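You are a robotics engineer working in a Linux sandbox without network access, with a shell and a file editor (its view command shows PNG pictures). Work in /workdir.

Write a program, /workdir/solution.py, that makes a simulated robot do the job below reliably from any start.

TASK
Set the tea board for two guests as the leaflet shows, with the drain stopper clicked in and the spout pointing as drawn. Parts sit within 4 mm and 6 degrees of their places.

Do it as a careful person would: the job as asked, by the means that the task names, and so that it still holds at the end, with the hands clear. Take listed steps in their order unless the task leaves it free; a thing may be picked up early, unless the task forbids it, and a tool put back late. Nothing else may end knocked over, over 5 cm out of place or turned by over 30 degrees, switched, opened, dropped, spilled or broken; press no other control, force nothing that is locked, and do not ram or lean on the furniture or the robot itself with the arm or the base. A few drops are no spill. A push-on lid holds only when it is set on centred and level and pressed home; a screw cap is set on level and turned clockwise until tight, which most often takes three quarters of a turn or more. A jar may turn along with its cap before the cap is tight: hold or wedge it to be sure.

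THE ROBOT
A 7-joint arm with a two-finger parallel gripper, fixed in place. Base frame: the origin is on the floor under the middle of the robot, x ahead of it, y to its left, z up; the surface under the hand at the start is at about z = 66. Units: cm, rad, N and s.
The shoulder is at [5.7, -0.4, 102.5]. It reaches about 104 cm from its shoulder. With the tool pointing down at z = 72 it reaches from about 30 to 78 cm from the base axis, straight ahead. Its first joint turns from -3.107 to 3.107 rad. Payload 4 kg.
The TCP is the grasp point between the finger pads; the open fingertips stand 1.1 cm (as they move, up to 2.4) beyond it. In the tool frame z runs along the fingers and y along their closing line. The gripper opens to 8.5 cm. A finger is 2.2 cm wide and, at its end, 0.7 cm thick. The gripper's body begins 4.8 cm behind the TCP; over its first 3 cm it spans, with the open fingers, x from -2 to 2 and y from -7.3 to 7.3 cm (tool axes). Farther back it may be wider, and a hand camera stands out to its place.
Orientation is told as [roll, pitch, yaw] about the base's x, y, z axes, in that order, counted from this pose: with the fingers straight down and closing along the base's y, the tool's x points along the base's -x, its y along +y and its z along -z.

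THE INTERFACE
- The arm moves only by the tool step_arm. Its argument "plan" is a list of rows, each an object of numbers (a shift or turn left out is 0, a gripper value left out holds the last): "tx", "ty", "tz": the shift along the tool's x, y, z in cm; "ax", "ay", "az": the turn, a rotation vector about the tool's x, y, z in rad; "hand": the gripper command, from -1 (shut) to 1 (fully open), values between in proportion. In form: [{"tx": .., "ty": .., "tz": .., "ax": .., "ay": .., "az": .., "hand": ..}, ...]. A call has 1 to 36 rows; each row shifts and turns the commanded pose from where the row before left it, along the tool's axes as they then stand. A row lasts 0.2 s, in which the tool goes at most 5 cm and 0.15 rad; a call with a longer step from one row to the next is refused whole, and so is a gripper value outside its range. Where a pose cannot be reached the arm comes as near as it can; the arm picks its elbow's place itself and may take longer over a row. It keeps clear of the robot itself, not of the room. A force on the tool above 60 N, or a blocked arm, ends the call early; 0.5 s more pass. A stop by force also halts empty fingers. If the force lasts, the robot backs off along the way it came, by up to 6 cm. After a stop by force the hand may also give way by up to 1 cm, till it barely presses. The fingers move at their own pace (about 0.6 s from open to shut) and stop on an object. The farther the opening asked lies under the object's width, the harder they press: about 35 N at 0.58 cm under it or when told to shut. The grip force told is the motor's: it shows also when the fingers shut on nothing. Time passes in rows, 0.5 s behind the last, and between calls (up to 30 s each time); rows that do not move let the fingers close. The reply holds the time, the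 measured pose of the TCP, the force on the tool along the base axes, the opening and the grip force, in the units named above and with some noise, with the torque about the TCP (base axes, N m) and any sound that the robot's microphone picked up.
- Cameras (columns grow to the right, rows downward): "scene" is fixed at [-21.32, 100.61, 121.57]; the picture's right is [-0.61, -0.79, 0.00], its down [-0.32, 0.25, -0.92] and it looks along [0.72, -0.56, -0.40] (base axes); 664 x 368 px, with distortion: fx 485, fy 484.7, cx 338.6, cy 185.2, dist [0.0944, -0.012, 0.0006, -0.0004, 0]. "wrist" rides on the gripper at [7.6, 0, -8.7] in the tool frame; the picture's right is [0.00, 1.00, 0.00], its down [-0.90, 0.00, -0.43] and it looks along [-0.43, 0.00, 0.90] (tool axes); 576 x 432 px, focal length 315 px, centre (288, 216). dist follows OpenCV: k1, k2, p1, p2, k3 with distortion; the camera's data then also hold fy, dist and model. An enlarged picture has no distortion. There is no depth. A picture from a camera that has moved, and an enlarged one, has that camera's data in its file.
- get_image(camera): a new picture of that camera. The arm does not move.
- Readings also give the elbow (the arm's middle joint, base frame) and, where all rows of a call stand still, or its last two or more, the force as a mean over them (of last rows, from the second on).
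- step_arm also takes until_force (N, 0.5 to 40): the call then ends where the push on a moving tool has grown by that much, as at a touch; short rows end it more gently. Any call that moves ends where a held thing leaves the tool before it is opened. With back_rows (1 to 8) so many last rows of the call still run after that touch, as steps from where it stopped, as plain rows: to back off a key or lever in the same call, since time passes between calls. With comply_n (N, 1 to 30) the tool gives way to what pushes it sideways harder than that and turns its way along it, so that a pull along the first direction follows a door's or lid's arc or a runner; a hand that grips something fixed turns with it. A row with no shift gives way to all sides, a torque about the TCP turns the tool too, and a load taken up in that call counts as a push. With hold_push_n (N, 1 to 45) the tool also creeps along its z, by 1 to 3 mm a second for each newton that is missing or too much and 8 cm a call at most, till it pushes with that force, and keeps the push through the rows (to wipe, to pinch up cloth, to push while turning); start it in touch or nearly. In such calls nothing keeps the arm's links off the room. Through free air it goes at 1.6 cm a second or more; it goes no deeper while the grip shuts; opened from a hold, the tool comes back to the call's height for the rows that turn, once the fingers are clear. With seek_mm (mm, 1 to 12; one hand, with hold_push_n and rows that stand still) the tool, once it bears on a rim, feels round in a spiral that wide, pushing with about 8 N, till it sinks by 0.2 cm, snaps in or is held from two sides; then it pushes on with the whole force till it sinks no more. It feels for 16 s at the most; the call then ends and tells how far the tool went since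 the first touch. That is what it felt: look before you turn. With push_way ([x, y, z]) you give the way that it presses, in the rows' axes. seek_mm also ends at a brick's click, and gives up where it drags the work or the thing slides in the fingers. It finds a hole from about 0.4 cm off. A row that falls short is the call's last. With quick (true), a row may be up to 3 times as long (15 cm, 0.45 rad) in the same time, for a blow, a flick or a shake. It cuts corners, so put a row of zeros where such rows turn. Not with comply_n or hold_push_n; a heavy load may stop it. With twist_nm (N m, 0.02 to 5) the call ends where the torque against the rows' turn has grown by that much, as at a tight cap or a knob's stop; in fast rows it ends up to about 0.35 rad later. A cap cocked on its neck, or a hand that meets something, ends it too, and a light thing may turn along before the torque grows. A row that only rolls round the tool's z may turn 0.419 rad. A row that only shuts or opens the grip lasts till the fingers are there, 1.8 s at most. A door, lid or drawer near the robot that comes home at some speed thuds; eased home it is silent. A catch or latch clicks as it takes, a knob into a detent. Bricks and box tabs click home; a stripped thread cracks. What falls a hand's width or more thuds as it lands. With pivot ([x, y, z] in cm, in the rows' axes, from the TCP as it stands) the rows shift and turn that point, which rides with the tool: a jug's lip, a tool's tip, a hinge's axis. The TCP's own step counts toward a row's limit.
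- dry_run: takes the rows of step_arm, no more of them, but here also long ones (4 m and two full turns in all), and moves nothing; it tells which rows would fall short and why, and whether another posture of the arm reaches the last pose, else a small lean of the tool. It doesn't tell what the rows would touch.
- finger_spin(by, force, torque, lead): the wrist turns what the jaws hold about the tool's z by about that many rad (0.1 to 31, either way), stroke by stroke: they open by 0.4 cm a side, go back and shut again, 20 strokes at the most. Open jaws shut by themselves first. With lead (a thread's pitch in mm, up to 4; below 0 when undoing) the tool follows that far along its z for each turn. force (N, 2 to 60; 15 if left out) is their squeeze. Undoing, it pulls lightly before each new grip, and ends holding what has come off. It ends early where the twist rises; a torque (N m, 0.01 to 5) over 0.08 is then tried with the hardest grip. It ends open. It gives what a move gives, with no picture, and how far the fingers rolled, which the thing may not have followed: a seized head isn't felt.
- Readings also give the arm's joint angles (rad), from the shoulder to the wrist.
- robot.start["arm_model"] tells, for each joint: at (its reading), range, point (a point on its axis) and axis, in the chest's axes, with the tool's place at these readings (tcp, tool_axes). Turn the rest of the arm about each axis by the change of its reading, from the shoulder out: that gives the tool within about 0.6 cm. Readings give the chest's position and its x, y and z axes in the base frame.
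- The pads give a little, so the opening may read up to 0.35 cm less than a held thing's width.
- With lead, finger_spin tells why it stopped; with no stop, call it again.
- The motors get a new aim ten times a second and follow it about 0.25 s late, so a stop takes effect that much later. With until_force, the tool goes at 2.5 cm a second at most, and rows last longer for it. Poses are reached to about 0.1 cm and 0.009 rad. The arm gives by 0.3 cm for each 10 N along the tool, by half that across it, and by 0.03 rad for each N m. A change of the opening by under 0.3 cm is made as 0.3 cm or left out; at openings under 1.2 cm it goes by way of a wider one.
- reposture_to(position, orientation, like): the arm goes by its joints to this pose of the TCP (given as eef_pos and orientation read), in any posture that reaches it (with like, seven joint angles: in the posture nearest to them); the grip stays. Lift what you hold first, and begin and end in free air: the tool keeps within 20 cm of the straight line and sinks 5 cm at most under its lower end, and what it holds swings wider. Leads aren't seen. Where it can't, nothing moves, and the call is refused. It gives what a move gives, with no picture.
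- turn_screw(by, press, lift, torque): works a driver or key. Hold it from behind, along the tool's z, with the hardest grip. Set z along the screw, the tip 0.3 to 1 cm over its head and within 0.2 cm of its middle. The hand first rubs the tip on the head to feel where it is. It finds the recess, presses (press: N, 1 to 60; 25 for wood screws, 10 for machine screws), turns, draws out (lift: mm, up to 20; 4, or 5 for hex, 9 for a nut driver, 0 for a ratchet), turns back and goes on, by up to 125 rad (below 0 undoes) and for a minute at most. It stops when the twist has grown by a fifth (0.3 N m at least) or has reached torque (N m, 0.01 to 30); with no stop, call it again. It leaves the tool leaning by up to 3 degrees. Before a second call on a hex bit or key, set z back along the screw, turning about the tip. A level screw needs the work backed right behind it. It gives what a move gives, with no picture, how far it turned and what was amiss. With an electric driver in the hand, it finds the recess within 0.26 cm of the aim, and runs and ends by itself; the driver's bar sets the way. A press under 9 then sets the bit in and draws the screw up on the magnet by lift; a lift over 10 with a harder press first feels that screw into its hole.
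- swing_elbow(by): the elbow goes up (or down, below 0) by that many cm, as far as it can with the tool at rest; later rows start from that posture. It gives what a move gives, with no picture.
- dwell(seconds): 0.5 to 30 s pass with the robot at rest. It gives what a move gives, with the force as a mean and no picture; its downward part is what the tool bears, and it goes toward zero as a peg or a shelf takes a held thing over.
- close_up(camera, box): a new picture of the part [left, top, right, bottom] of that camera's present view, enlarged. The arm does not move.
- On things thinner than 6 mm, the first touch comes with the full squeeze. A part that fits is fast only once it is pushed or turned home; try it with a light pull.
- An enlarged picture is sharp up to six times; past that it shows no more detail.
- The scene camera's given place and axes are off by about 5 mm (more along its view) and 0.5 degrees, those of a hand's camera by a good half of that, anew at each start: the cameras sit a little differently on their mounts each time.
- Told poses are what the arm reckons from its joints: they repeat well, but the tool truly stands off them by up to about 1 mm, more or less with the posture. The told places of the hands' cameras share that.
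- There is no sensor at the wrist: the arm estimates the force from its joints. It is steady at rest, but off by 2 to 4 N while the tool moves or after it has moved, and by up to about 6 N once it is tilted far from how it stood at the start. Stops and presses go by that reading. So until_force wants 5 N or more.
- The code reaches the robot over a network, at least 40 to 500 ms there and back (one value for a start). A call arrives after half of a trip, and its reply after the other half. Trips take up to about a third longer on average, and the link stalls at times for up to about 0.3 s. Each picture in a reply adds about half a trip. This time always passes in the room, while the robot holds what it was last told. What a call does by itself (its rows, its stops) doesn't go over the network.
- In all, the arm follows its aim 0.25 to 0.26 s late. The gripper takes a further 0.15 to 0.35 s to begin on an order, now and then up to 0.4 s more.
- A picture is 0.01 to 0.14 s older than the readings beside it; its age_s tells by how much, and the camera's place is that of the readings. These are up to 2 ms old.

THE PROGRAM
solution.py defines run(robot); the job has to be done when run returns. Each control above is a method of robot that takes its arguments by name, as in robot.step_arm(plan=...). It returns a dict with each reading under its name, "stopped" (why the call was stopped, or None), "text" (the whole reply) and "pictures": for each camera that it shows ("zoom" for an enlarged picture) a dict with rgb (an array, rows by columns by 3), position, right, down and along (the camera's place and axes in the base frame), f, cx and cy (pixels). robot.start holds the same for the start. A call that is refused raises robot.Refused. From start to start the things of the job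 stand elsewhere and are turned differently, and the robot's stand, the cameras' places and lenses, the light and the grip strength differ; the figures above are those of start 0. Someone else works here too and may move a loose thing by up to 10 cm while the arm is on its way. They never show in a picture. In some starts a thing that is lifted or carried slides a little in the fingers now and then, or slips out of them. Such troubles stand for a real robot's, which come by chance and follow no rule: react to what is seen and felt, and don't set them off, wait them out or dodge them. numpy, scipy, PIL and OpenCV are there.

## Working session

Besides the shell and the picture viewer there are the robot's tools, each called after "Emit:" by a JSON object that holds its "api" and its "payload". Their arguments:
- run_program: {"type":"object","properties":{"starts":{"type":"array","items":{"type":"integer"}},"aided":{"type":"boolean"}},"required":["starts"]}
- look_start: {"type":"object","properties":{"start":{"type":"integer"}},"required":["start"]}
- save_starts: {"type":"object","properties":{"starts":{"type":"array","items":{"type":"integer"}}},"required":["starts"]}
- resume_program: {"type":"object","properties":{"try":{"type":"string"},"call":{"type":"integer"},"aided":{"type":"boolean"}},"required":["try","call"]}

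Start 0 reads:
clock: 0.0
eef_pos: [54.27, -1.73, 93.42]
orientation: [0.0, 0.002, 0.0]
force: [0.0, 0.0, 0.0]
ft_torque: [0.0, 0.0, 0.0]
gripper_width: 8.53
finger_force: 0.1
joint angles: [-0.661, 0.817, -1.178, 1.522, 0.768, 1.325, 2.543]
elbow: [29.29, -19.31, 131.7]
chest position: [-0.01, 0.01, 102.47]
chest axes: [[1.0, -0.0002, 0.0], [0.0002, 1.0, 0.0], [0.0, 0.0, 1.0]]
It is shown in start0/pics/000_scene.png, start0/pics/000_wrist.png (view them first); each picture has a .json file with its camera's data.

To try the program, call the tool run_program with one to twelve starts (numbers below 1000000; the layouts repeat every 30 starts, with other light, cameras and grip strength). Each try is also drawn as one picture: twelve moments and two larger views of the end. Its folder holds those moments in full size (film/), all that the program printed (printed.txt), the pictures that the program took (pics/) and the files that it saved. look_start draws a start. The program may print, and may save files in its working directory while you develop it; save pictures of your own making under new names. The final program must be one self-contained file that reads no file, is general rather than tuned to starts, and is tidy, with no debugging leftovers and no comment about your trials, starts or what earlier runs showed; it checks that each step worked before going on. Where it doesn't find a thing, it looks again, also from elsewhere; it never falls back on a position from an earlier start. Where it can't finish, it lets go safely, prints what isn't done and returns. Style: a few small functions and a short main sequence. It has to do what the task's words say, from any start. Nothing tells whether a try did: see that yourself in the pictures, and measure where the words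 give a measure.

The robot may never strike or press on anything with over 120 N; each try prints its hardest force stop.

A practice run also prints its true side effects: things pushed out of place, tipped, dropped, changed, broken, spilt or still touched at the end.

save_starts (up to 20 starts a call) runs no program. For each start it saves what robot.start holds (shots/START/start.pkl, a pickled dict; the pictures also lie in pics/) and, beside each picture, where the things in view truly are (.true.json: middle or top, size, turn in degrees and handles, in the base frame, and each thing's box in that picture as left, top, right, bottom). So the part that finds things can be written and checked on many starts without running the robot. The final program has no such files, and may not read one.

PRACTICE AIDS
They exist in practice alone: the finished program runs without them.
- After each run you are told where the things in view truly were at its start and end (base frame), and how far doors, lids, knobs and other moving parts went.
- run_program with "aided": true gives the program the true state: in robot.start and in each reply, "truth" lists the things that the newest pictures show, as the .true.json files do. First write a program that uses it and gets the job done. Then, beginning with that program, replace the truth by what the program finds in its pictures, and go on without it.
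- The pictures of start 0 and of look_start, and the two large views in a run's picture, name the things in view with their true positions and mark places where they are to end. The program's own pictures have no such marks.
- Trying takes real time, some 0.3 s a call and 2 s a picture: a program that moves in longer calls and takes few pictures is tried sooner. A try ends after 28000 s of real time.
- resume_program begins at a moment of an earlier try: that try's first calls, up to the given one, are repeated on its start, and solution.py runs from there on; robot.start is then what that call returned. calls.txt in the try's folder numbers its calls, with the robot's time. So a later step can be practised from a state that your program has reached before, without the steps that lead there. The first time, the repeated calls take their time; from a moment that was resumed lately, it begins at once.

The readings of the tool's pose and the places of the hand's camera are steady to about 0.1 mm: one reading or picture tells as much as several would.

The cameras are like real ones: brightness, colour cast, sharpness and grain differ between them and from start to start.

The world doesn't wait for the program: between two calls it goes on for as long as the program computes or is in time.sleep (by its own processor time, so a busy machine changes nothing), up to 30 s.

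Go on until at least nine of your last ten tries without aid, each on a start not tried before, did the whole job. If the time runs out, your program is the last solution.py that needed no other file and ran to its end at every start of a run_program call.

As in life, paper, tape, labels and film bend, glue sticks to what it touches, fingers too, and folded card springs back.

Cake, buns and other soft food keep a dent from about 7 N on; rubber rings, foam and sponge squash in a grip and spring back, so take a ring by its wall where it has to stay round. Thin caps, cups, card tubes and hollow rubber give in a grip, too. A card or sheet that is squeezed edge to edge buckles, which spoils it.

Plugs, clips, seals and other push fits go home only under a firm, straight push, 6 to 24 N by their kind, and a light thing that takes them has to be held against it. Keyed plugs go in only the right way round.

```bash
cd /workdir; ls -laR . | head -50; cat start0/pics/*.json; nproc; python3 --version
```

```text
.:
total 16
drwxr-xr-x  4 agent agent 4096 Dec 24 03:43 .
drwxr-xr-x 22 root  root  4096 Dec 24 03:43 ..
drwxr-xr-x  2 agent agent 4096 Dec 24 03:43 pics
drwxr-xr-x  3 agent agent 4096 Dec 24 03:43 start0

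./pics:
total 8
drwxr-xr-x 2 agent agent 4096 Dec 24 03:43 .
drwxr-xr-x 4 agent agent 4096 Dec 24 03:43 ..

./start0:
total 12
drwxr-xr-x 3 agent agent 4096 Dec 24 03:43 .
drwxr-xr-x 4 agent agent 4096 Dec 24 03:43 ..
drwxr-xr-x 2 agent agent 4096 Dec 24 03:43 pics

./start0/pics:
total 748
drwxr-xr-x 2 agent agent   4096 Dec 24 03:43 .
drwxr-xr-x 3 agent agent   4096 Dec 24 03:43 ..
-rw-r--r-- 1 agent agent    275 Jan  1  1970 000_scene.json
-rw-r--r-- 1 agent agent 380058 Jan  1  1970 000_scene.png
-rw-r--r-- 1 agent agent    195 Jan  1  1970 000_wrist.json
-rw-r--r-- 1 agent agent 365760 Jan  1  1970 000_wrist.png
{"position": [-21.32, 100.61, 121.57], "right": [-0.6134, -0.7897, 0.0], "down": [-0.318, 0.247, -0.9154], "along": [0.7229, -0.5615, -0.4026], "f": 485.0, "cx": 338.6, "cy": 185.2, "fy": 484.7, "dist": [0.0944, -0.012, 0.0006, -0.0004, 0], "model": "radial", "age_s": 0.046}{"position": [46.63, -1.65, 102.09], "right": [0.0014, 1.0, -0.0013], "down": [0.9034, -0.0007, 0.4288], "along": [0.4288, -0.0018, -0.9034], "f": 315.4, "cx": 288.0, "cy": 216.0, "age_s": 0.024}2
Python 3.13.15
```

View /workdir/start0/pics/000_scene.png

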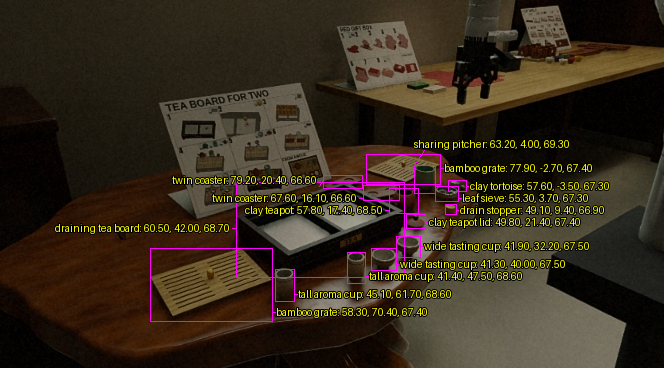

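View /workdir/start0/pics/000_wrist.png

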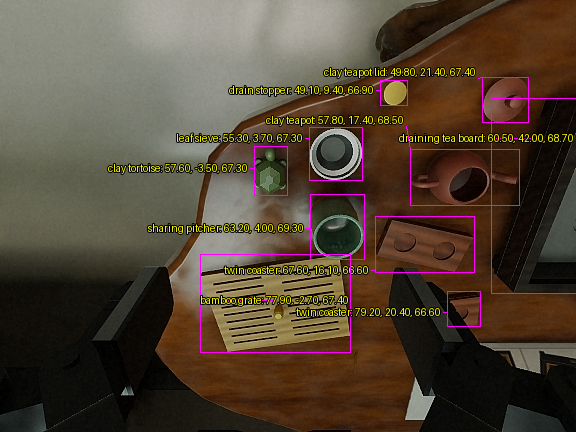

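Emit:
{"api": "save_starts", "payload": {"starts": [0,1,2,3,4,5,6,7,8,9,10,11,12,13,14,15,16,17,18,19]}}

```text
shots/0: start.pkl, pics/000_scene.true.json, pics/000_wrist.true.json
shots/1: start.pkl, pics/000_scene.true.json, pics/000_wrist.true.json
shots/2: start.pkl, pics/000_scene.true.json, pics/000_wrist.true.json
shots/3: start.pkl, pics/000_scene.true.json, pics/000_wrist.true.json
shots/4: start.pkl, pics/000_scene.true.json, pics/000_wrist.true.json
shots/5: start.pkl, pics/000_scene.true.json, pics/000_wrist.true.json
shots/6: start.pkl, pics/000_scene.true.json, pics/000_wrist.true.json
shots/7: start.pkl, pics/000_scene.true.json, pics/000_wrist.true.json
shots/8: start.pkl, pics/000_scene.true.json, pics/000_wrist.true.json
shots/9: start.pkl, pics/000_scene.true.json, pics/000_wrist.true.json
shots/10: start.pkl, pics/000_scene.true.json, pics/000_wrist.true.json
shots/11: start.pkl, pics/000_scene.true.json, pics/000_wrist.true.json
shots/12: start.pkl, pics/000_scene.true.json, pics/000_wrist.true.json
shots/13: start.pkl, pics/000_scene.true.json, pics/000_wrist.true.json
shots/14: start.pkl, pics/000_scene.true.json, pics/000_wrist.true.json
shots/15: start.pkl, pics/000_scene.true.json, pics/000_wrist.true.json
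shots/16: start.pkl, pics/000_scene.true.json, pics/000_wrist.true.json
shots/17: start.pkl, pics/000_scene.true.json, pics/000_wrist.true.json
shots/18: start.pkl, pics/000_scene.true.json, pics/000_wrist.true.json
shots/19: start.pkl, pics/000_scene.true.json, pics/000_wrist.true.json
```

Emit:
{"api": "look_start", "payload": {"start": 1}}

```text
clock: 0.0
eef_pos: [51.74, -11.17, 94.4]
orientation: [0.0, 0.0, 0.0]
force: [0.0, 0.0, 0.0]
ft_torque: [0.0, 0.0, 0.0]
gripper_width: 8.51
finger_force: 0.0
joint angles: [0.269, 0.559, 0.803, 1.599, -0.428, 1.168, -2.512]
elbow: [28.08, 5.31, 137.89]
chest position: [-0.01, -0.01, 102.49]
chest axes: [[1.0, -0.0002, 0.0], [0.0002, 1.0, 0.0], [0.0, 0.0, 1.0]]
pictures: runs/002_start1/pics/000_scene.png, runs/002_start1/pics/000_wrist.png
```

```bash
cd /workdir; ls -R shots/0 runs; cat shots/0/pics/000_scene.true.json; echo; cat shots/0/pics/000_wrist.true.json; python3 -c "
import pickle
d=pickle.load(open('shots/0/start.pkl','rb'))
for k,v in d.items():
    if k!='pictures': print(k, v)
for k,v in d['pictures'].items():
    print(k,{a:(b if a!='rgb' else b.shape) for a,b in v.items()})
"
```

```text
runs:
002_start1

runs/002_start1:
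pics

runs/002_start1/pics:
000_scene.json
000_scene.png
000_wrist.json
000_wrist.png

shots/0:
pics
start.pkl

shots/0/pics:
000_scene.json
000_scene.png
000_scene.true.json
000_wrist.json
000_wrist.png
000_wrist.true.json
{"time_s": 0.0, "things": [{"name": "draining tea board", "centre": [60.5, 42.0, 68.7], "size": [32.0, 22.0, 5.5], "yaw": -90.0, "tilt": 0, "foot_top_z": [66.0, 71.5], "box": [236, 182, 404, 277]}, {"name": "bamboo grate", "centre": [58.3, 70.4, 67.4], "size": [14.5, 19.0, 2.8], "yaw": 176.0, "tilt": 0, "foot_top_z": [66.0, 68.8], "box": [150, 248, 272, 321]}, {"name": "twin coaster", "centre": [67.6, 16.1, 66.6], "size": [11.0, 5.4, 1.3], "yaw": -103.0, "tilt": 0, "foot_top_z": [66.0, 67.3], "box": [363, 185, 399, 200]}, {"name": "tall aroma cup", "centre": [41.4, 47.5, 68.6], "size": [3.4, 3.2, 5.2], "yaw": -140.0, "tilt": 0, "foot_top_z": [66.0, 71.2], "box": [347, 252, 365, 283]}, {"name": "wide tasting cup", "centre": [41.3, 40.0, 67.5], "size": [5.0, 4.8, 3.1], "yaw": 54.0, "tilt": 0, "foot_top_z": [66.0, 69.1], "box": [371, 248, 396, 270]}, {"name": "bamboo grate", "centre": [77.9, -2.7, 67.4], "size": [14.5, 19.0, 2.8], "yaw": -169.0, "tilt": 0, "foot_top_z": [66.0, 68.8], "box": [366, 154, 440, 184]}, {"name": "twin coaster", "centre": [79.2, 20.4, 66.6], "size": [11.0, 5.4, 1.3], "yaw": 100.0, "tilt": 0, "foot_top_z": [66.0, 67.3], "box": [323, 175, 362, 188]}, {"name": "tall aroma cup", "centre": [45.1, 61.7, 68.6], "size": [3.4, 3.2, 5.2], "yaw": 37.0, "tilt": 0, "foot_top_z": [66.0, 71.2], "box": [275, 269, 294, 301]}, {"name": "wide tasting cup", "centre": [41.9, 32.2, 67.5], "size": [5.0, 4.8, 3.1], "yaw": 97.0, "tilt": 0, "foot_top_z": [66.0, 69.1], "box": [396, 236, 420, 257]}, {"name": "clay teapot", "centre": [57.8, 17.4, 68.5], "size":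 [11.0, 6.0, 5.0], "yaw": -85.0, "tilt": 0, "foot_top_z": [66.0, 71.0], "box": [389, 188, 418, 213]}, {"name": "clay teapot lid", "centre": [49.8, 21.4, 67.4], "size": [4.5, 4.5, 2.9], "yaw": -82.0, "tilt": 0, "foot_top_z": [66.0, 68.9], "box": [406, 214, 425, 228]}, {"name": "sharing pitcher", "centre": [63.2, 4.0, 69.3], "size": [5.6, 5.6, 6.6], "yaw": -95.0, "tilt": 0, "foot_top_z": [66.0, 72.6], "box": [414, 165, 435, 193]}, {"name": "leaf sieve", "centre": [55.3, 3.7, 67.3], "size": [5.7, 5.7, 2.7], "yaw": -95.0, "tilt": 0, "foot_top_z": [66.0, 68.7], "box": [435, 186, 458, 201]}, {"name": "clay tortoise", "centre": [57.6, -3.5, 67.3], "size": [3.9, 5.8, 2.5], "yaw": -92.0, "tilt": 0, "foot_top_z": [66.0, 68.5], "box": [448, 180, 466, 191]}, {"name": "drain stopper", "centre": [49.1, 9.4, 66.9], "size": [2.4, 2.4, 1.9], "yaw": -76.0, "tilt": 0, "foot_top_z": [66.0, 67.9], "box": [445, 204, 456, 214]}]}
{"time_s": 0.0, "things": [{"name": "draining tea board", "centre": [60.5, 42.0, 68.7], "size": [32.0, 22.0, 5.5], "yaw": -90.0, "tilt": 0, "foot_top_z": [66.0, 71.5], "box": [491, 98, 576, 293]}, {"name": "bamboo grate", "centre": [58.3, 70.4, 67.4], "size": [14.5, 19.0, 2.8], "yaw": 176.0, "tilt": 0, "foot_top_z": [66.0, 68.8]}, {"name": "twin coaster", "centre": [67.6, 16.1, 66.6], "size": [11.0, 5.4, 1.3], "yaw": -103.0, "tilt": 0, "foot_top_z": [66.0, 67.3], "box": [375, 216, 474, 272]}, {"name": "tall aroma cup", "centre": [41.4, 47.5, 68.6], "size": [3.4, 3.2, 5.2], "yaw": -140.0, "tilt": 0, "foot_top_z": [66.0, 71.2]}, {"name": "wide tasting cup", "centre": [41.3, 40.0, 67.5], "size": [5.0, 4.8, 3.1], "yaw": 54.0, "tilt": 0, "foot_top_z": [66.0, 69.1]}, {"name": "bamboo grate", "centre": [77.9, -2.7, 67.4], "size": [14.5, 19.0, 2.8], "yaw": -169.0, "tilt": 0,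 "foot_top_z": [66.0, 68.8], "box": [200, 254, 350, 352]}, {"name": "twin coaster", "centre": [79.2, 20.4, 66.6], "size": [11.0, 5.4, 1.3], "yaw": 100.0, "tilt": 0, "foot_top_z": [66.0, 67.3], "box": [447, 291, 480, 326]}, {"name": "tall aroma cup", "centre": [45.1, 61.7, 68.6], "size": [3.4, 3.2, 5.2], "yaw": 37.0, "tilt": 0, "foot_top_z": [66.0, 71.2]}, {"name": "wide tasting cup", "centre": [41.9, 32.2, 67.5], "size": [5.0, 4.8, 3.1], "yaw": 97.0, "tilt": 0, "foot_top_z": [66.0, 69.1]}, {"name": "clay teapot", "centre": [57.8, 17.4, 68.5], "size": [11.0, 6.0, 5.0], "yaw": -85.0, "tilt": 0, "foot_top_z": [66.0, 71.0], "box": [410, 149, 519, 205]}, {"name": "clay teapot lid", "centre": [49.8, 21.4, 67.4], "size": [4.5, 4.5, 2.9], "yaw": -82.0, "tilt": 0, "foot_top_z": [66.0, 68.9], "box": [482, 77, 528, 122]}, {"name": "sharing pitcher", "centre": [63.2, 4.0, 69.3], "size": [5.6, 5.6, 6.6], "yaw": -95.0, "tilt": 0, "foot_top_z": [66.0, 72.6], "box": [310, 194, 364, 259]}, {"name": "leaf sieve", "centre": [55.3, 3.7, 67.3], "size": [5.7, 5.7, 2.7], "yaw": -95.0, "tilt": 0, "foot_top_z": [66.0, 68.7], "box": [309, 127, 362, 180]}, {"name": "clay tortoise", "centre": [57.6, -3.5, 67.3], "size": [3.9, 5.8, 2.5], "yaw": -92.0, "tilt": 0, "foot_top_z": [66.0, 68.5], "box": [254, 146, 287, 195]}, {"name": "drain stopper", "centre": [49.1, 9.4, 66.9], "size": [2.4, 2.4, 1.9], "yaw": -76.0, "tilt": 0, "foot_top_z": [66.0, 67.9], "box": [380, 80, 407, 105]}]}stopped None
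text clock: 0.0
eef_pos: [54.27, -1.73, 93.42]
orientation: [0.0, 0.002, 0.0]
force: [0.0, 0.0, 0.0]
ft_torque: [0.0, 0.0, 0.0]
gripper_width: 8.53
finger_force: 0.1
joint angles: [-0.661, 0.817, -1.178, 1.522, 0.768, 1.325, 2.543]
elbow: [29.29, -19.31, 131.7]
chest position: [-0.01, 0.01, 102.47]
chest axes: [[1.0, -0.0002, 0.0], [0.0002, 1.0, 0.0], [0.0, 0.0, 1.0]]
clock 0.0
eef_pos [54.27, -1.73, 93.42]
orientation [0.0, 0.002, 0.0]
force [0.0, 0.0, 0.0]
ft_torque [0.0, 0.0, 0.0]
gripper_width 8.53
finger_force 0.1
joint angles [-0.661, 0.817, -1.178, 1.522, 0.768, 1.325, 2.543]
elbow [29.29, -19.31, 131.7]
chest position [-0.01, 0.01, 102.47]
chest axes [[1.0, -0.0002, 0.0], [0.0002, 1.0, 0.0], [0.0, 0.0, 1.0]]
arm_model {'at': [-0.66096, 0.81734, -1.1774, 1.5228, 0.76812, 1.32383, 2.54277], 'range': [[-3.05433, 3.05433], [-2.19911, 2.19911], [-3.05433, 3.05433], [0.03491, 2.53073], [-3.05433, 3.05433], [-2.04204, 2.04204], [-3.05433, 3.05433]], 'point': [[6.0, 0.0, -12.84], [5.67, -0.42, 0.0], [17.39, -10.35, 14.39], [29.33, -19.33, 29.22], [45.86, -7.51, 24.51], [54.33, -1.71, 21.9], [54.29, -1.71, 5.16]], 'axis': [[0.0, 0.0, 1.0], [0.6139, 0.7894, 0.0], [-0.5757, 0.4478, -0.6842], [-0.2635, 0.6905, 0.6736], [-0.8008, -0.5459, 0.2464], [-0.5632, 0.8263, 0.0004], [0.0019, 0.0008, 1.0]], 'slides': [False, False, False, False, False, False, False], 'tcp': [54.26, -1.72, -9.05], 'tool_axes': [[-1.0, 0.0005, 0.0019], [0.0005, 1.0, -0.0008], [-0.0019, -0.0008, -1.0]]}
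scene {'position': array([-21.32, 100.61, 121.57]), 'right': array([-0.6134, -0.7897,  0.    ]), 'down': array([-0.318 ,  0.247 , -0.9154]), 'along': array([ 0.7229, -0.5615, -0.4026]), 'f': 485.0, 'cx': 338.6, 'cy': 185.2, 'fy': 484.7, 'dist': array([ 0.0944, -0.012 ,  0.0006, -0.0004,  0.    ]), 'model': 'radial', 'age_s': 0.046, 'rgb': (368, 664, 3)}
wrist {'position': array([ 46.63,  -1.65, 102.09]), 'right': array([ 0.0014,  1.    , -0.0013]), 'down': array([ 9.034e-01, -7.000e-04,  4.288e-01]), 'along': array([ 0.4288, -0.0018, -0.9034]), 'f': 315.4, 'cx': 288.0, 'cy': 216.0, 'age_s': 0.024, 'rgb': (432, 576, 3)}
```

View /workdir/runs/002_start1/pics/000_scene.png

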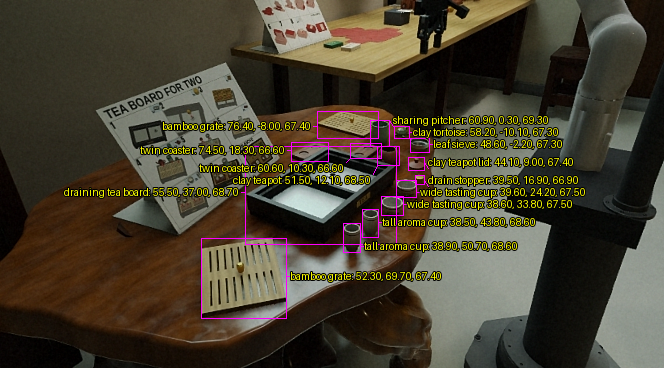

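View /workdir/runs/002_start1/pics/000_wrist.png

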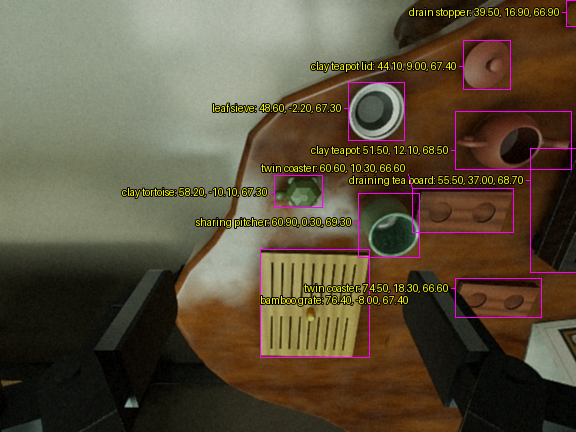

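```bash
cd /workdir; python3 -c "
import pickle, json, numpy as np
from PIL import Image
ims=[]
for s in range(20):
    d=pickle.load(open(f'shots/{s}/start.pkl','rb'))
    ims.append(d['pictures']['scene']['rgb'])
    t=json.load(open(f'shots/{s}/pics/000_scene.true.json'))['things']
    t2=json.load(open(f'shots/{s}/pics/000_wrist.true.json'))['things']
    print(s,d['eef_pos'],d['orientation'],d['joint angles'],d['chest position'],d['pictures']['scene']['position'],d['pictures']['scene']['rgb'].shape,d['pictures']['scene']['f'],d['pictures']['wrist']['f'],len(t),len(t2))
    print('    ',[(x['name'].split()[-1] if 'cup' not in x['name'] else x['name'].split()[0],x['centre'][:2],x['yaw']) for x in t], t[0]['foot_top_z'])
for k in range(2):
    rows=[np.hstack(ims[k*9+i*3:k*9+i*3+3]) for i in range(3)]
    Image.fromarray(np.vstack(rows)).save(f'm{k}.png')
"
cat > solution.py <<'E'
def run(robot):
    robot.close_up(camera="scene", box=[150,70,340,225])
    robot.close_up(camera="scene", box=[230,170,410,280])
E
```

```text
0 [54.27, -1.73, 93.42] [0.0, 0.002, 0.0] [-0.661, 0.817, -1.178, 1.522, 0.768, 1.325, 2.543] [-0.01, 0.01, 102.47] [-21.32 100.61 121.57] (368, 664, 3) 485.0 315.4 15 15
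     [('board', [60.5, 42.0], -90.0), ('grate', [58.3, 70.4], 176.0), ('coaster', [67.6, 16.1], -103.0), ('tall', [41.4, 47.5], -140.0), ('wide', [41.3, 40.0], 54.0), ('grate', [77.9, -2.7], -169.0), ('coaster', [79.2, 20.4], 100.0), ('tall', [45.1, 61.7], 37.0), ('wide', [41.9, 32.2], 97.0), ('teapot', [57.8, 17.4], -85.0), ('lid', [49.8, 21.4], -82.0), ('pitcher', [63.2, 4.0], -95.0), ('sieve', [55.3, 3.7], -95.0), ('tortoise', [57.6, -3.5], -92.0), ('stopper', [49.1, 9.4], -76.0)] [66.0, 71.5]
1 [51.74, -11.17, 94.4] [0.0, 0.0, 0.0] [0.269, 0.559, 0.803, 1.599, -0.428, 1.168, -2.512] [-0.01, -0.01, 102.49] [ -2.57 117.35 124.94] (368, 664, 3) 461.1 315.4 15 15
     [('board', [55.5, 37.0], -90.0), ('grate', [52.3, 69.7], 49.0), ('coaster', [60.6, 10.3], -90.0), ('tall', [38.9, 50.7], -78.0), ('wide', [38.6, 33.8], -89.0), ('grate', [76.4, -8.0], -92.0), ('coaster', [74.5, 18.3], -94.0), ('tall', [38.5, 43.8], -79.0), ('wide', [39.6, 24.2], -5.0), ('teapot', [51.5, 12.1], -90.0), ('lid', [44.1, 9.0], -90.0), ('pitcher', [60.9, 0.3], -93.0), ('sieve', [48.6, -2.2], 56.0), ('tortoise', [58.2, -10.1], 0.0), ('stopper', [39.5, 16.9], 88.0)] [66.0, 71.5]
2 [52.92, -4.2, 99.1] [0.0, 0.0, 0.0] [0.417, 0.504, 0.805, 1.508, -0.372, 1.286, -2.712] [-0.01, 0.01, 102.48] [-26.99  91.19 114.05] (368, 664, 3) 485.0 315.4 15 15
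     [('board', [55.5, 32.0], -90.0), ('grate', [54.5, 61.3], -53.0), ('coaster', [59.8, 8.3], -93.0), ('tall', [40.7, 21.4], -55.0), ('wide', [39.6, 28.5], 160.0), ('grate', [74.6, -14.8], -94.0), ('coaster', [73.9, 6.7], -178.0), ('tall', [39.3, 37.5], 78.0), ('wide', [38.9, 13.7], 132.0), ('teapot', [50.9, 8.3], -82.0), ('lid', [42.1, 4.1], -123.0), ('pitcher', [55.2, -3.8], -84.0), ('sieve', [45.7, -4.7], -165.0), ('tortoise', [54.2, -13.5], -92.0), ('stopper', [62.1, -0.2], 84.0)] [66.0, 71.5]
3 [34.73, 42.19, 92.24] [0.0, 0.0, 0.0] [0.944, 0.583, -0.044, 1.464, 0.028, 1.094, 2.149] [0.01, 0.02, 102.5] [  6.51 -63.35 104.27] (368, 664, 3) 485.0 315.4 15 15
     [('board', [55.5, 37.0], -90.0), ('grate', [52.5, 68.9], -100.0), ('coaster', [61.1, 13.7], -87.0), ('tall', [38.9, 52.9], -117.0), ('wide', [39.2, 35.4], -3.0), ('grate', [74.0, -8.5], -90.0), ('coaster', [73.4, 14.1], -9.0), ('tall', [37.6, 42.6], -53.0), ('wide', [39.9, 24.4], -101.0), ('teapot', [52.3, 11.6], -89.0), ('lid', [67.9, 3.3], -143.0), ('pitcher', [59.3, -0.4], -87.0), ('sieve', [48.4, 0.6], 22.0), ('tortoise', [75.6, 2.4], -81.0), ('stopper', [42.3, 16.5], -149.0)] [66.0, 71.5]
4 [16.59, 42.93, 96.88] [0.002, 0.0, 0.0] [1.323, 0.386, -0.003, 1.634, 0.0, 1.121, 1.815] [-0.01, 0.0, 102.47] [-19.43 106.27 119.31] (368, 664, 3) 485.0 315.4 15 15
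     [('board', [55.5, 42.0], -90.0), ('grate', [63.2, 70.9], -163.0), ('coaster', [61.2, 16.9], -81.0), ('tall', [40.5, 61.7], 166.0), ('wide', [74.8, 44.5], 165.0), ('grate', [74.9, -1.9], -78.0), ('coaster', [71.9, 18.0], -51.0), ('tall', [38.0, 41.8], -55.0), ('wide', [38.4, 30.0], 172.0), ('teapot', [51.5, 16.7], -85.0), ('lid', [42.4, 18.1], -93.0), ('pitcher', [59.3, 6.5], -90.0), ('sieve', [50.8, 6.3], -84.0), ('tortoise', [57.9, -2.4], -51.0), ('stopper', [43.5, 8.3], -35.0)] [66.0, 71.5]
5 [33.67, 41.58, 96.44] [0.0, -0.001, 0.0] [0.929, 0.52, -0.086, 1.433, 0.047, 1.19, 2.122] [-0.0, -0.01, 102.48] [-12.37 136.19 123.9 ] (368, 664, 3) 485.0 315.4 15 15
     [('board', [55.5, 27.0], -90.0), ('grate', [56.0, 55.1], -81.0), ('coaster', [60.5, 2.5], -90.0), ('tall', [41.5, 57.0], -14.0), ('wide', [37.4, 26.4], 149.0), ('grate', [77.0, -14.6], 58.0), ('coaster', [74.1, 3.3], 12.0), ('tall', [40.5, 40.0], -91.0), ('wide', [36.7, 18.3], -89.0), ('teapot', [49.7, 2.4], -81.0), ('lid', [41.7, 4.0], -10.0), ('pitcher', [59.0, -8.0], -91.0), ('sieve', [45.4, -8.3], -2.0), ('tortoise', [53.4, -15.2], -86.0), ('stopper', [40.5, 9.6], 102.0)] [66.0, 71.5]
6 [27.92, 40.18, 94.68] [0.0, 0.0, 0.0] [1.04, 0.445, -0.042, 1.618, 0.021, 1.079, 2.054] [0.02, 0.0, 102.49] [  9.82 127.33 125.69] (368, 664, 3) 455.9 315.4 15 15
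     [('board', [60.5, 42.0], -90.0), ('grate', [59.7, 76.5], 119.0), ('coaster', [63.7, 16.6], -92.0), ('tall', [43.6, 58.2], -148.0), ('wide', [41.7, 39.3], 137.0), ('grate', [80.6, 1.4], 1.0), ('coaster', [81.4, 20.5], 163.0), ('tall', [44.2, 46.8], -116.0), ('wide', [42.4, 29.1], -71.0), ('teapot', [54.6, 18.0], -87.0), ('lid', [47.1, 21.2], -79.0), ('pitcher', [67.8, -4.1], -169.0), ('sieve', [61.5, 5.0], 57.0), ('tortoise', [59.4, -4.2], -37.0), ('stopper', [47.8, 6.3], -62.0)] [66.0, 71.5]
7 [54.22, -3.7, 98.39] [0.0, 0.0, -0.002] [0.358, 0.518, 0.7, 1.475, -0.342, 1.271, -2.765] [0.0, 0.01, 102.47] [ 47.36 -63.08 117.35] (368, 664, 3) 485.0 315.4 15 15
     [('board', [55.5, 42.0], -90.0), ('grate', [61.1, 73.1], 105.0), ('coaster', [61.6, 17.4], -96.0), ('tall', [40.5, 55.7], 161.0), ('wide', [39.5, 43.3], -70.0), ('grate', [73.8, -2.8], -92.0), ('coaster', [75.1, 24.5], 154.0), ('tall', [42.0, 72.2], 62.0), ('wide', [37.5, 27.6], -76.0), ('teapot', [52.5, 15.7], -98.0), ('lid', [70.8, 35.6], 150.0), ('pitcher', [74.4, 12.8], 12.0), ('sieve', [50.0, 5.5], -90.0), ('tortoise', [55.2, -2.2], 15.0), ('stopper', [42.6, 14.6], 154.0)] [66.0, 71.5]
8 [46.5, 24.11, 94.21] [0.0, -0.001, -0.001] [0.248, 0.52, -0.442, 1.569, 0.241, 1.105, 2.395] [-0.01, 0.02, 102.5] [ 38.26 -96.79 139.15] (368, 664, 3) 485.0 315.4 15 15
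     [('board', [60.5, 37.0], -90.0), ('grate', [57.5, 67.0], 152.0), ('coaster', [87.9, 10.8], 45.0), ('tall', [41.9, 48.0], -102.0), ('wide', [45.0, 18.4], 84.0), ('grate', [82.8, -6.5], -91.0), ('coaster', [74.7, 10.4], -103.0), ('tall', [41.5, 39.8], -180.0), ('wide', [43.6, 32.7], -57.0), ('teapot', [63.0, 11.2], 7.0), ('lid', [52.7, 16.0], -107.0), ('pitcher', [61.3, 0.4], -82.0), ('sieve', [53.7, 0.1], -90.0), ('tortoise', [64.9, -7.9], -122.0), ('stopper', [61.6, 17.8], -160.0)] [66.0, 71.5]
9 [48.72, 17.98, 100.15] [0.0, 0.0, 0.0] [-0.061, 0.503, -0.724, 1.473, 0.339, 1.292, 2.447] [-0.01, 0.02, 102.49] [ 18.48 -69.52 108.87] (368, 664, 3) 485.0 315.4 15 15
     [('board', [60.3, 39.9], 90.0), ('grate', [59.1, 67.6], 88.0), ('coaster', [61.7, 14.3], -89.0), ('tall', [37.6, 49.9], 133.0), ('wide', [36.0, 32.4], 3.0), ('grate', [75.6, -8.1], 1.0), ('coaster', [69.0, 12.5], -90.0), ('tall', [45.6, 46.2], -102.0), ('wide', [40.6, 24.0], 175.0), ('teapot', [51.5, 11.4], -103.0), ('lid', [39.9, 16.5], -105.0), ('pitcher', [51.6, -7.5], -53.0), ('sieve', [50.4, 0.8], -90.0), ('tortoise', [61.4, -6.4], -7.0), ('stopper', [75.4, 20.8], -22.0)] [66.0, 71.5]
10 [22.38, 48.28, 97.13] [0.0, 0.0, 0.002] [1.216, 0.536, -0.04, 1.381, 0.023, 1.227, 1.883] [0.0, 0.02, 102.48] [ -3.93 118.03 126.2 ] (368, 664, 3) 477.8 315.4 15 15
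     [('board', [50.5, 37.0], -90.0), ('grate', [51.9, 68.9], 69.0), ('coaster', [55.5, 12.5], -90.0), ('tall', [31.9, 49.7], -174.0), ('wide', [34.2, 35.5], -89.0), ('grate', [70.3, -9.1], -95.0), ('coaster', [64.2, 8.5], 110.0), ('tall', [35.5, 42.4], -77.0), ('wide', [34.4, 24.0], -89.0), ('teapot', [47.2, 12.0], -87.0), ('lid', [38.6, 10.5], 153.0), ('pitcher', [53.2, 1.2], -72.0), ('sieve', [45.1, 0.4], -91.0), ('tortoise', [49.1, -8.3], 45.0), ('stopper', [34.7, 18.0], 151.0)] [66.0, 71.5]
11 [51.49, 17.44, 93.48] [0.002, 0.0, -0.002] [-0.054, 0.621, -0.689, 1.517, 0.415, 1.154, 2.426] [-0.0, -0.02, 102.48] [  7.1  116.17 121.45] (368, 664, 3) 477.8 315.4 16 16
     [('board', [55.5, 32.0], -90.0), ('grate', [56.2, 63.0], -110.0), ('coaster', [62.1, 3.6], -75.0), ('tall', [38.3, 46.4], 55.0), ('wide', [39.8, 30.0], -68.0), ('grate', [74.4, -14.2], -70.0), ('coaster', [77.1, 6.7], -125.0), ('tall', [39.4, 39.7], 97.0), ('wide', [38.3, 20.1], -99.0), ('teapot', [51.3, 6.7], -81.0), ('lid', [40.7, 11.7], -86.0), ('pitcher', [71.8, 17.0], 0.0), ('sieve', [52.1, -4.0], -91.0), ('tortoise', [57.8, -13.5], -77.0), ('stopper', [43.9, -2.7], 101.0), ('leaflet', [81.7, 44.8], -93.0)] [66.0, 71.5]
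12 [22.33, 39.08, 98.57] [-0.004, 0.0, 0.002] [1.127, 0.333, -0.059, 1.655, 0.023, 1.157, 1.95] [-0.02, 0.0, 102.47] [ 28.47 -76.54 104.94] (368, 664, 3) 485.0 315.4 15 15
     [('board', [65.5, 32.0], -90.0), ('grate', [61.7, 65.0], -110.0), ('coaster', [70.5, 7.2], -83.0), ('tall', [47.3, 46.8], -51.0), ('wide', [49.4, 29.6], -23.0), ('grate', [86.4, -13.4], -69.0), ('coaster', [86.5, 12.5], -129.0), ('tall', [48.3, 40.5], -89.0), ('wide', [46.9, 20.6], -84.0), ('teapot', [62.1, 8.2], -90.0), ('lid', [52.7, 8.4], -97.0), ('pitcher', [70.1, -3.3], -88.0), ('sieve', [61.4, -2.3], -92.0), ('tortoise', [62.2, -11.2], 91.0), ('stopper', [51.2, 14.3], -82.0)] [66.0, 71.5]
13 [54.47, -12.34, 98.05] [0.0, -0.002, 0.0] [0.188, 0.569, 0.738, 1.422, -0.386, 1.297, -2.566] [-0.01, 0.0, 102.49] [  2.12 -55.31 128.09] (368, 664, 3) 485.0 315.4 15 15
     [('board', [60.5, 32.0], -90.0), ('grate', [57.8, 68.9], 50.0), ('coaster', [65.4, 6.8], -86.0), ('tall', [46.4, 49.1], -96.0), ('wide', [43.2, 32.7], -97.0), ('grate', [80.4, -14.7], -96.0), ('coaster', [74.2, 4.8], -87.0), ('tall', [42.0, 40.4], -96.0), ('wide', [45.0, 25.3], -106.0), ('teapot', [56.6, 8.0], -104.0), ('lid', [62.5, -3.3], -11.0), ('pitcher', [82.7, 1.8], -63.0), ('sieve', [43.4, 14.1], -93.0), ('tortoise', [63.3, -12.1], -44.0), ('stopper', [51.4, -5.8], 124.0)] [66.0, 71.5]
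14 [50.17, 9.78, 102.77] [0.002, -0.002, -0.004] [-0.415, 0.567, -1.066, 1.447, 0.496, 1.415, 2.48] [0.01, -0.01, 102.49] [-25.74 146.35 127.67] (368, 664, 3) 485.0 315.4 15 15
     [('board', [60.5, 42.0], -90.0), ('grate', [52.5, 74.0], -25.0), ('coaster', [65.5, 16.7], -91.0), ('tall', [41.0, 54.2], 87.0), ('wide', [41.9, 35.7], -59.0), ('grate', [80.8, 4.7], -99.0), ('coaster', [79.8, 21.7], 133.0), ('tall', [44.0, 44.7], -95.0), ('wide', [44.0, 25.2], -89.0), ('teapot', [56.4, 16.6], -97.0), ('lid', [48.6, 14.9], -99.0), ('pitcher', [64.1, 5.2], -103.0), ('sieve', [55.9, 5.4], -85.0), ('tortoise', [62.5, -3.0], 9.0), ('stopper', [42.7, 19.2], -128.0)] [66.0, 71.5]
15 [42.15, 11.37, 93.81] [0.0, 0.002, -0.002] [-0.33, 0.428, -0.862, 1.866, 0.377, 1.023, 2.45] [0.0, 0.0, 102.49] [ 26.92 -72.21 122.16] (368, 664, 3) 484.2 315.4 15 15
     [('board', [50.5, 27.0], -90.0), ('grate', [56.1, 65.2], -173.0), ('coaster', [55.5, 2.5], -90.0), ('tall', [36.8, 56.0], 173.0), ('wide', [34.4, 24.6], -98.0), ('grate', [72.0, -15.5], 91.0), ('coaster', [67.4, 3.3], 10.0), ('tall', [31.8, 36.5], -64.0), ('wide', [32.5, 15.4], -20.0), ('teapot', [47.0, 3.4], -84.0), ('lid', [39.1, 3.1], -91.0), ('pitcher', [55.5, -8.1], -95.0), ('sieve', [47.1, -9.1], -77.0), ('tortoise', [54.0, -17.3], -100.0), ('stopper', [34.0, 6.3], 0.0)] [66.0, 71.5]
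16 [30.11, 47.52, 91.86] [0.0, 0.0, 0.0] [1.114, 0.634, 0.024, 1.384, -0.016, 1.124, 2.054] [-0.0, 0.01, 102.47] [ -8.44 -58.13 105.53] (368, 664, 3) 485.0 315.4 15 15
     [('board', [55.5, 37.0], -90.0), ('grate', [48.1, 66.1], 68.0), ('coaster', [61.7, 13.3], -87.0), ('tall', [38.4, 46.1], -175.0), ('wide', [39.4, 38.6], -104.0), ('grate', [76.8, -7.9], -168.0), ('coaster', [69.0, 12.5], -90.0), ('tall', [36.9, 19.8], 70.0), ('wide', [36.8, 28.4], -88.0), ('teapot', [51.8, 12.8], -98.0), ('lid', [62.5, -5.4], -54.0), ('pitcher', [76.6, 12.7], -172.0), ('sieve', [47.5, 1.3], -63.0), ('tortoise', [49.5, -7.6], 61.0), ('stopper', [44.2, 12.4], -73.0)] [66.0, 71.5]
17 [53.98, -15.47, 98.61] [-0.002, 0.0, 0.002] [0.098, 0.565, 0.696, 1.393, -0.361, 1.312, -2.527] [0.0, -0.0, 102.49] [ -0.93 -58.64 105.24] (368, 664, 3) 485.0 315.4 15 15
     [('board', [65.5, 27.0], -90.0), ('grate', [62.1, 60.8], 97.0), ('coaster', [70.4, 2.8], -94.0), ('tall', [50.8, 48.4], -93.0), ('wide', [50.1, 23.5], -177.0), ('grate', [83.3, -14.9], -88.0), ('coaster', [79.0, 2.5], -90.0), ('tall', [50.8, 31.5], -106.0), ('wide', [47.3, 14.2], -86.0), ('teapot', [62.1, 3.4], -85.0), ('lid', [53.7, -5.4], -133.0), ('pitcher', [67.1, -9.6], -118.0), ('sieve', [57.9, -14.9], -47.0), ('tortoise', [86.8, 3.4], 131.0), ('stopper', [54.7, 2.1], -114.0)] [66.0, 71.5]
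18 [33.64, 37.23, 97.36] [-0.002, 0.0, 0.002] [0.855, 0.435, -0.11, 1.545, 0.051, 1.168, 2.168] [-0.0, -0.0, 102.47] [ 37.26 -61.58 125.43] (368, 664, 3) 481.7 315.4 15 15
     [('board', [60.5, 42.0], -90.0), ('grate', [54.7, 71.4], -71.0), ('coaster', [66.5, 17.4], -90.0), ('tall', [45.4, 56.4], 16.0), ('wide', [42.8, 40.3], -83.0), ('grate', [79.9, -4.1], -100.0), ('coaster', [78.1, 14.0], 11.0), ('tall', [41.4, 49.7], 162.0), ('wide', [43.0, 27.9], -144.0), ('teapot', [57.9, 16.7], -89.0), ('lid', [47.0, 19.1], -85.0), ('pitcher', [63.1, 3.0], 140.0), ('sieve', [53.7, 5.6], -78.0), ('tortoise', [54.4, -3.1], -167.0), ('stopper', [78.8, 22.0], 141.0)] [66.0, 71.5]
19 [21.52, 40.62, 95.92] [0.0, 0.0, 0.0] [1.189, 0.382, -0.019, 1.674, 0.007, 1.086, 1.932] [-0.01, -0.01, 102.49] [ -5.77 119.43 121.28] (368, 664, 3) 464.9 315.4 15 15
     [('board', [56.9, 37.8], 87.0), ('grate', [50.6, 70.9], -125.0), ('coaster', [57.3, 13.1], -86.0), ('tall', [36.7, 52.1], 10.0), ('wide', [31.4, 32.3], -174.0), ('grate', [72.9, -7.7], -86.0), ('coaster', [69.5, 7.4], 148.0), ('tall', [31.2, 40.0], -119.0), ('wide', [37.6, 20.6], 163.0), ('teapot', [47.9, 12.1], -93.0), ('lid', [40.2, 7.8], -108.0), ('pitcher', [52.5, 0.3], -86.0), ('sieve', [44.9, -1.3], -88.0), ('tortoise', [51.3, -9.0], 101.0), ('stopper', [38.1, 14.2], -21.0)] [66.0, 71.5]
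```

Emit:
{"api": "run_program", "payload": {"starts": [0]}}

```text
start 0: the program ran to its end; ended at 2 s after 2 calls; force stops 0; side effects: none; picture: runs/003_start0/film.png
truly, at the start (base frame, cm): draining tea board middle [60.5, 42.0, 68.7], turned -90.0 degrees; bamboo grate middle [58.3, 70.4, 67.4], turned 176.0 degrees; twin coaster middle [67.6, 16.1, 66.6], turned -103.0 degrees; tall aroma cup middle [41.4, 47.5, 68.6], turned -140.0 degrees; wide tasting cup middle [41.3, 40.0, 67.5], turned 54.0 degrees; bamboo grate middle [77.9, -2.7, 67.4], turned -169.0 degrees; twin coaster middle [79.2, 20.4, 66.6], turned 100.0 degrees; tall aroma cup middle [45.1, 61.7, 68.6], turned 37.0 degrees; wide tasting cup middle [41.9, 32.2, 67.5], turned 97.0 degrees; clay teapot middle [57.8, 17.4, 68.5], turned -85.0 degrees; clay teapot lid middle [49.8, 21.4, 67.4], turned -82.0 degrees; sharing pitcher middle [63.2, 4.0, 69.3], turned -95.0 degrees; leaf sieve middle [55.3, 3.7, 67.3], turned -95.0 degrees; clay tortoise middle [57.6, -3.5, 67.3], turned -92.0 degrees; drain stopper middle [49.1, 9.4, 66.9], turned -76.0 degrees
truly, at the end (base frame, cm): draining tea board middle [60.5, 42.0, 68.7], turned -90.0 degrees; bamboo grate middle [58.3, 70.4, 67.4], turned 176.0 degrees; twin coaster middle [67.6, 16.1, 66.6], turned -103.0 degrees; tall aroma cup middle [41.4, 47.5, 68.6], turned -140.0 degrees; wide tasting cup middle [41.3, 40.0, 67.5], turned 54.0 degrees; bamboo grate middle [77.9, -2.7, 67.4], turned -169.0 degrees; twin coaster middle [79.2, 20.4, 66.6], turned 100.0 degrees; tall aroma cup middle [45.1, 61.7, 68.6], turned 37.0 degrees; wide tasting cup middle [41.9, 32.2, 67.5], turned 97.0 degrees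; clay teapot middle [57.8, 17.4, 68.5], turned -85.0 degrees; clay teapot lid middle [49.8, 21.4, 67.4], turned -82.0 degrees; sharing pitcher middle [63.2, 4.0, 69.3], turned -95.0 degrees; leaf sieve middle [55.3, 3.7, 67.3], turned -95.0 degrees; clay tortoise middle [57.6, -3.5, 67.3], turned -92.0 degrees; drain stopper middle [49.1, 9.4, 66.9], turned -76.0 degrees
```

View /workdir/m0.png

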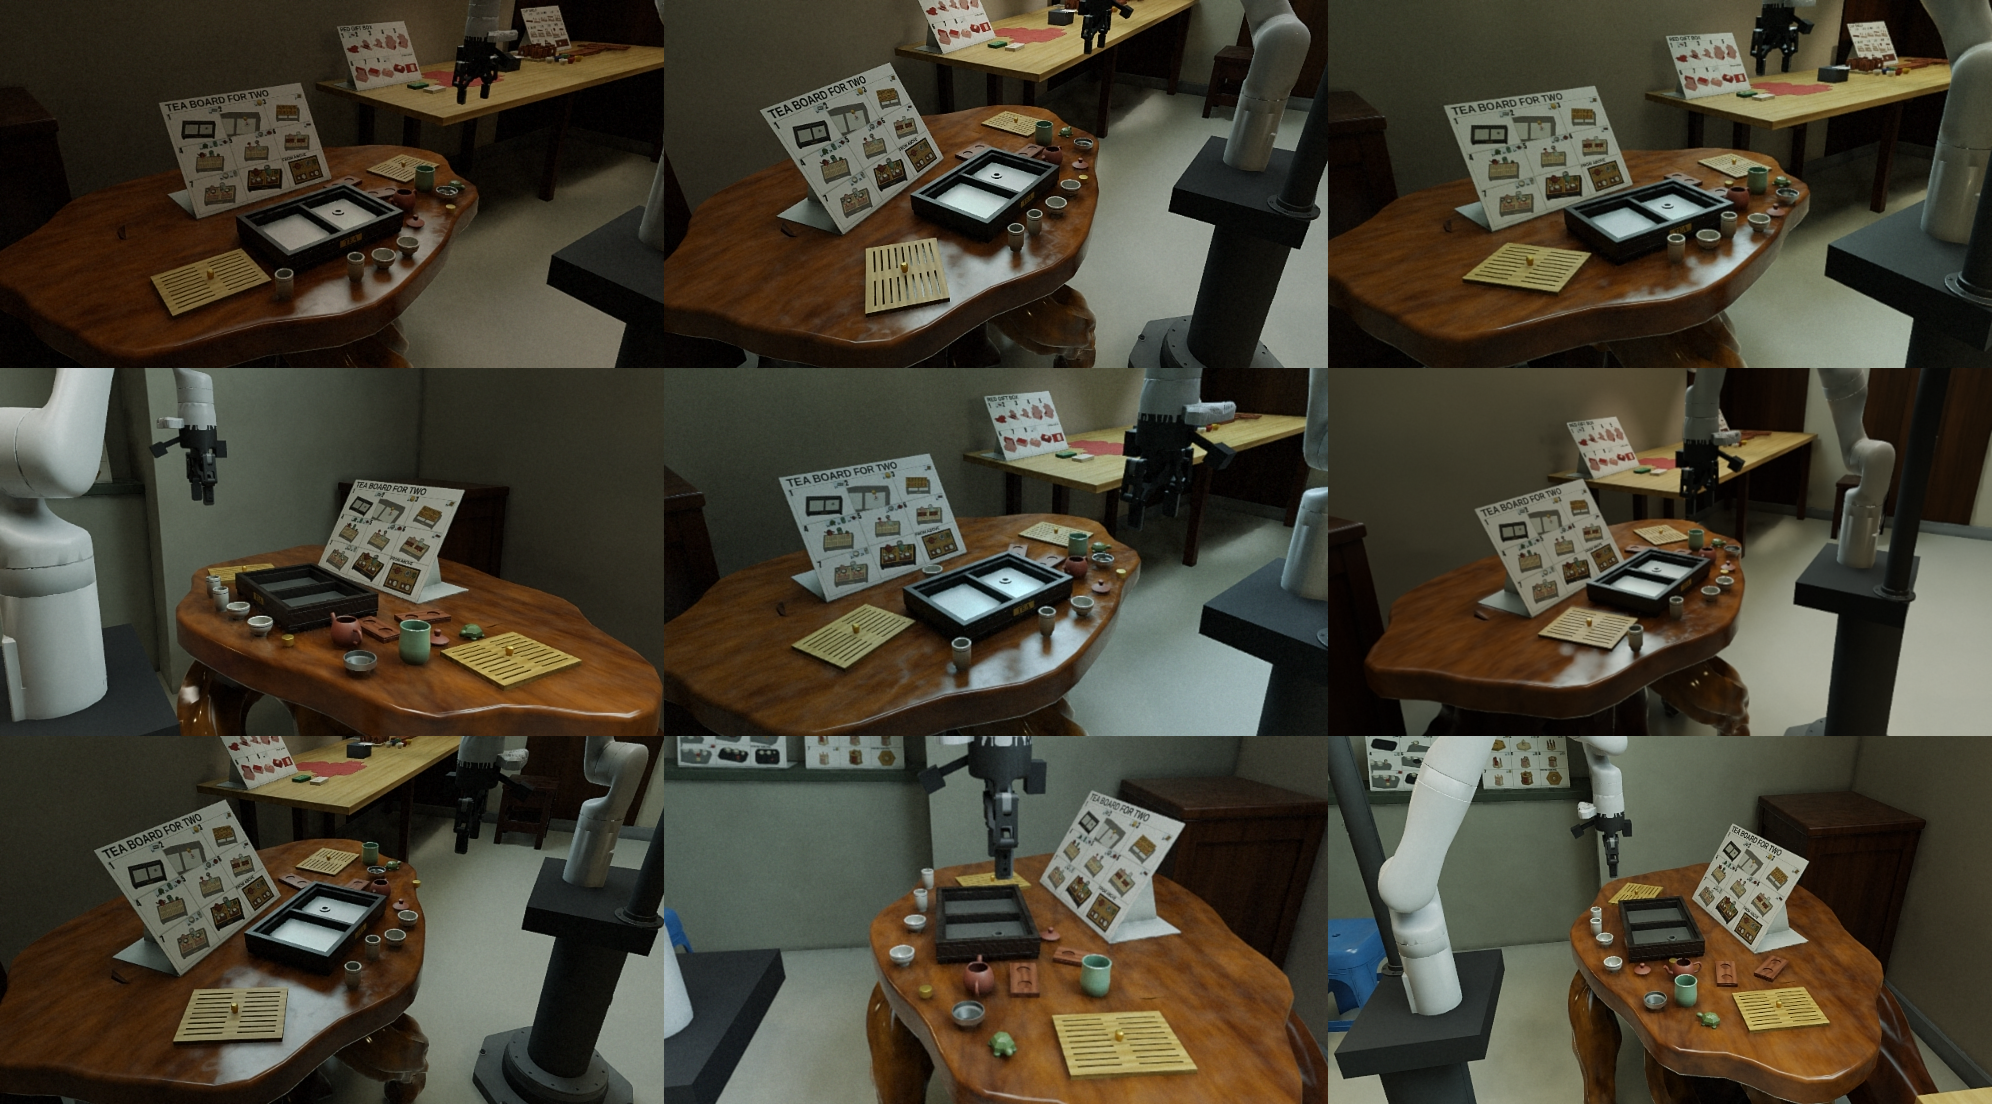

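```bash
cd /workdir; ls -R runs/003_start0; cat runs/003_start0/calls.txt; cat runs/003_start0/pics/*zoom*.json
```

```text
runs/003_start0:
calls.txt
film
film.png
pics
printed.txt
solution.py

runs/003_start0/film:
00_0s.png
01_0s.png
02_0s.png
03_0s.png
04_0s.png
05_0s.png
06_2s.png
07_2s.png
08_2s.png
09_2s.png
10_2s.png
11_2s.png

runs/003_start0/pics:
000_scene.json
000_scene.png
000_wrist.json
000_wrist.png
001_zoom.json
001_zoom.png
002_zoom.json
002_zoom.png
1 0.3 s close_up
2 1.0 s close_up
{"position": [-21.32, 100.61, 121.57], "right": [-0.6134, -0.7897, 0.0], "down": [-0.318, 0.247, -0.9154], "along": [0.7229, -0.5615, -0.4026], "f": 1162.1, "cx": 552.9, "cy": 274.8, "age_s": 0.035}{"position": [-21.32, 100.61, 121.57], "right": [-0.6134, -0.7897, 0.0], "down": [-0.318, 0.247, -0.9154], "along": [0.7229, -0.5615, -0.4026], "f": 1637.5, "cx": 394.0, "cy": 51.2, "age_s": 0.05}
```

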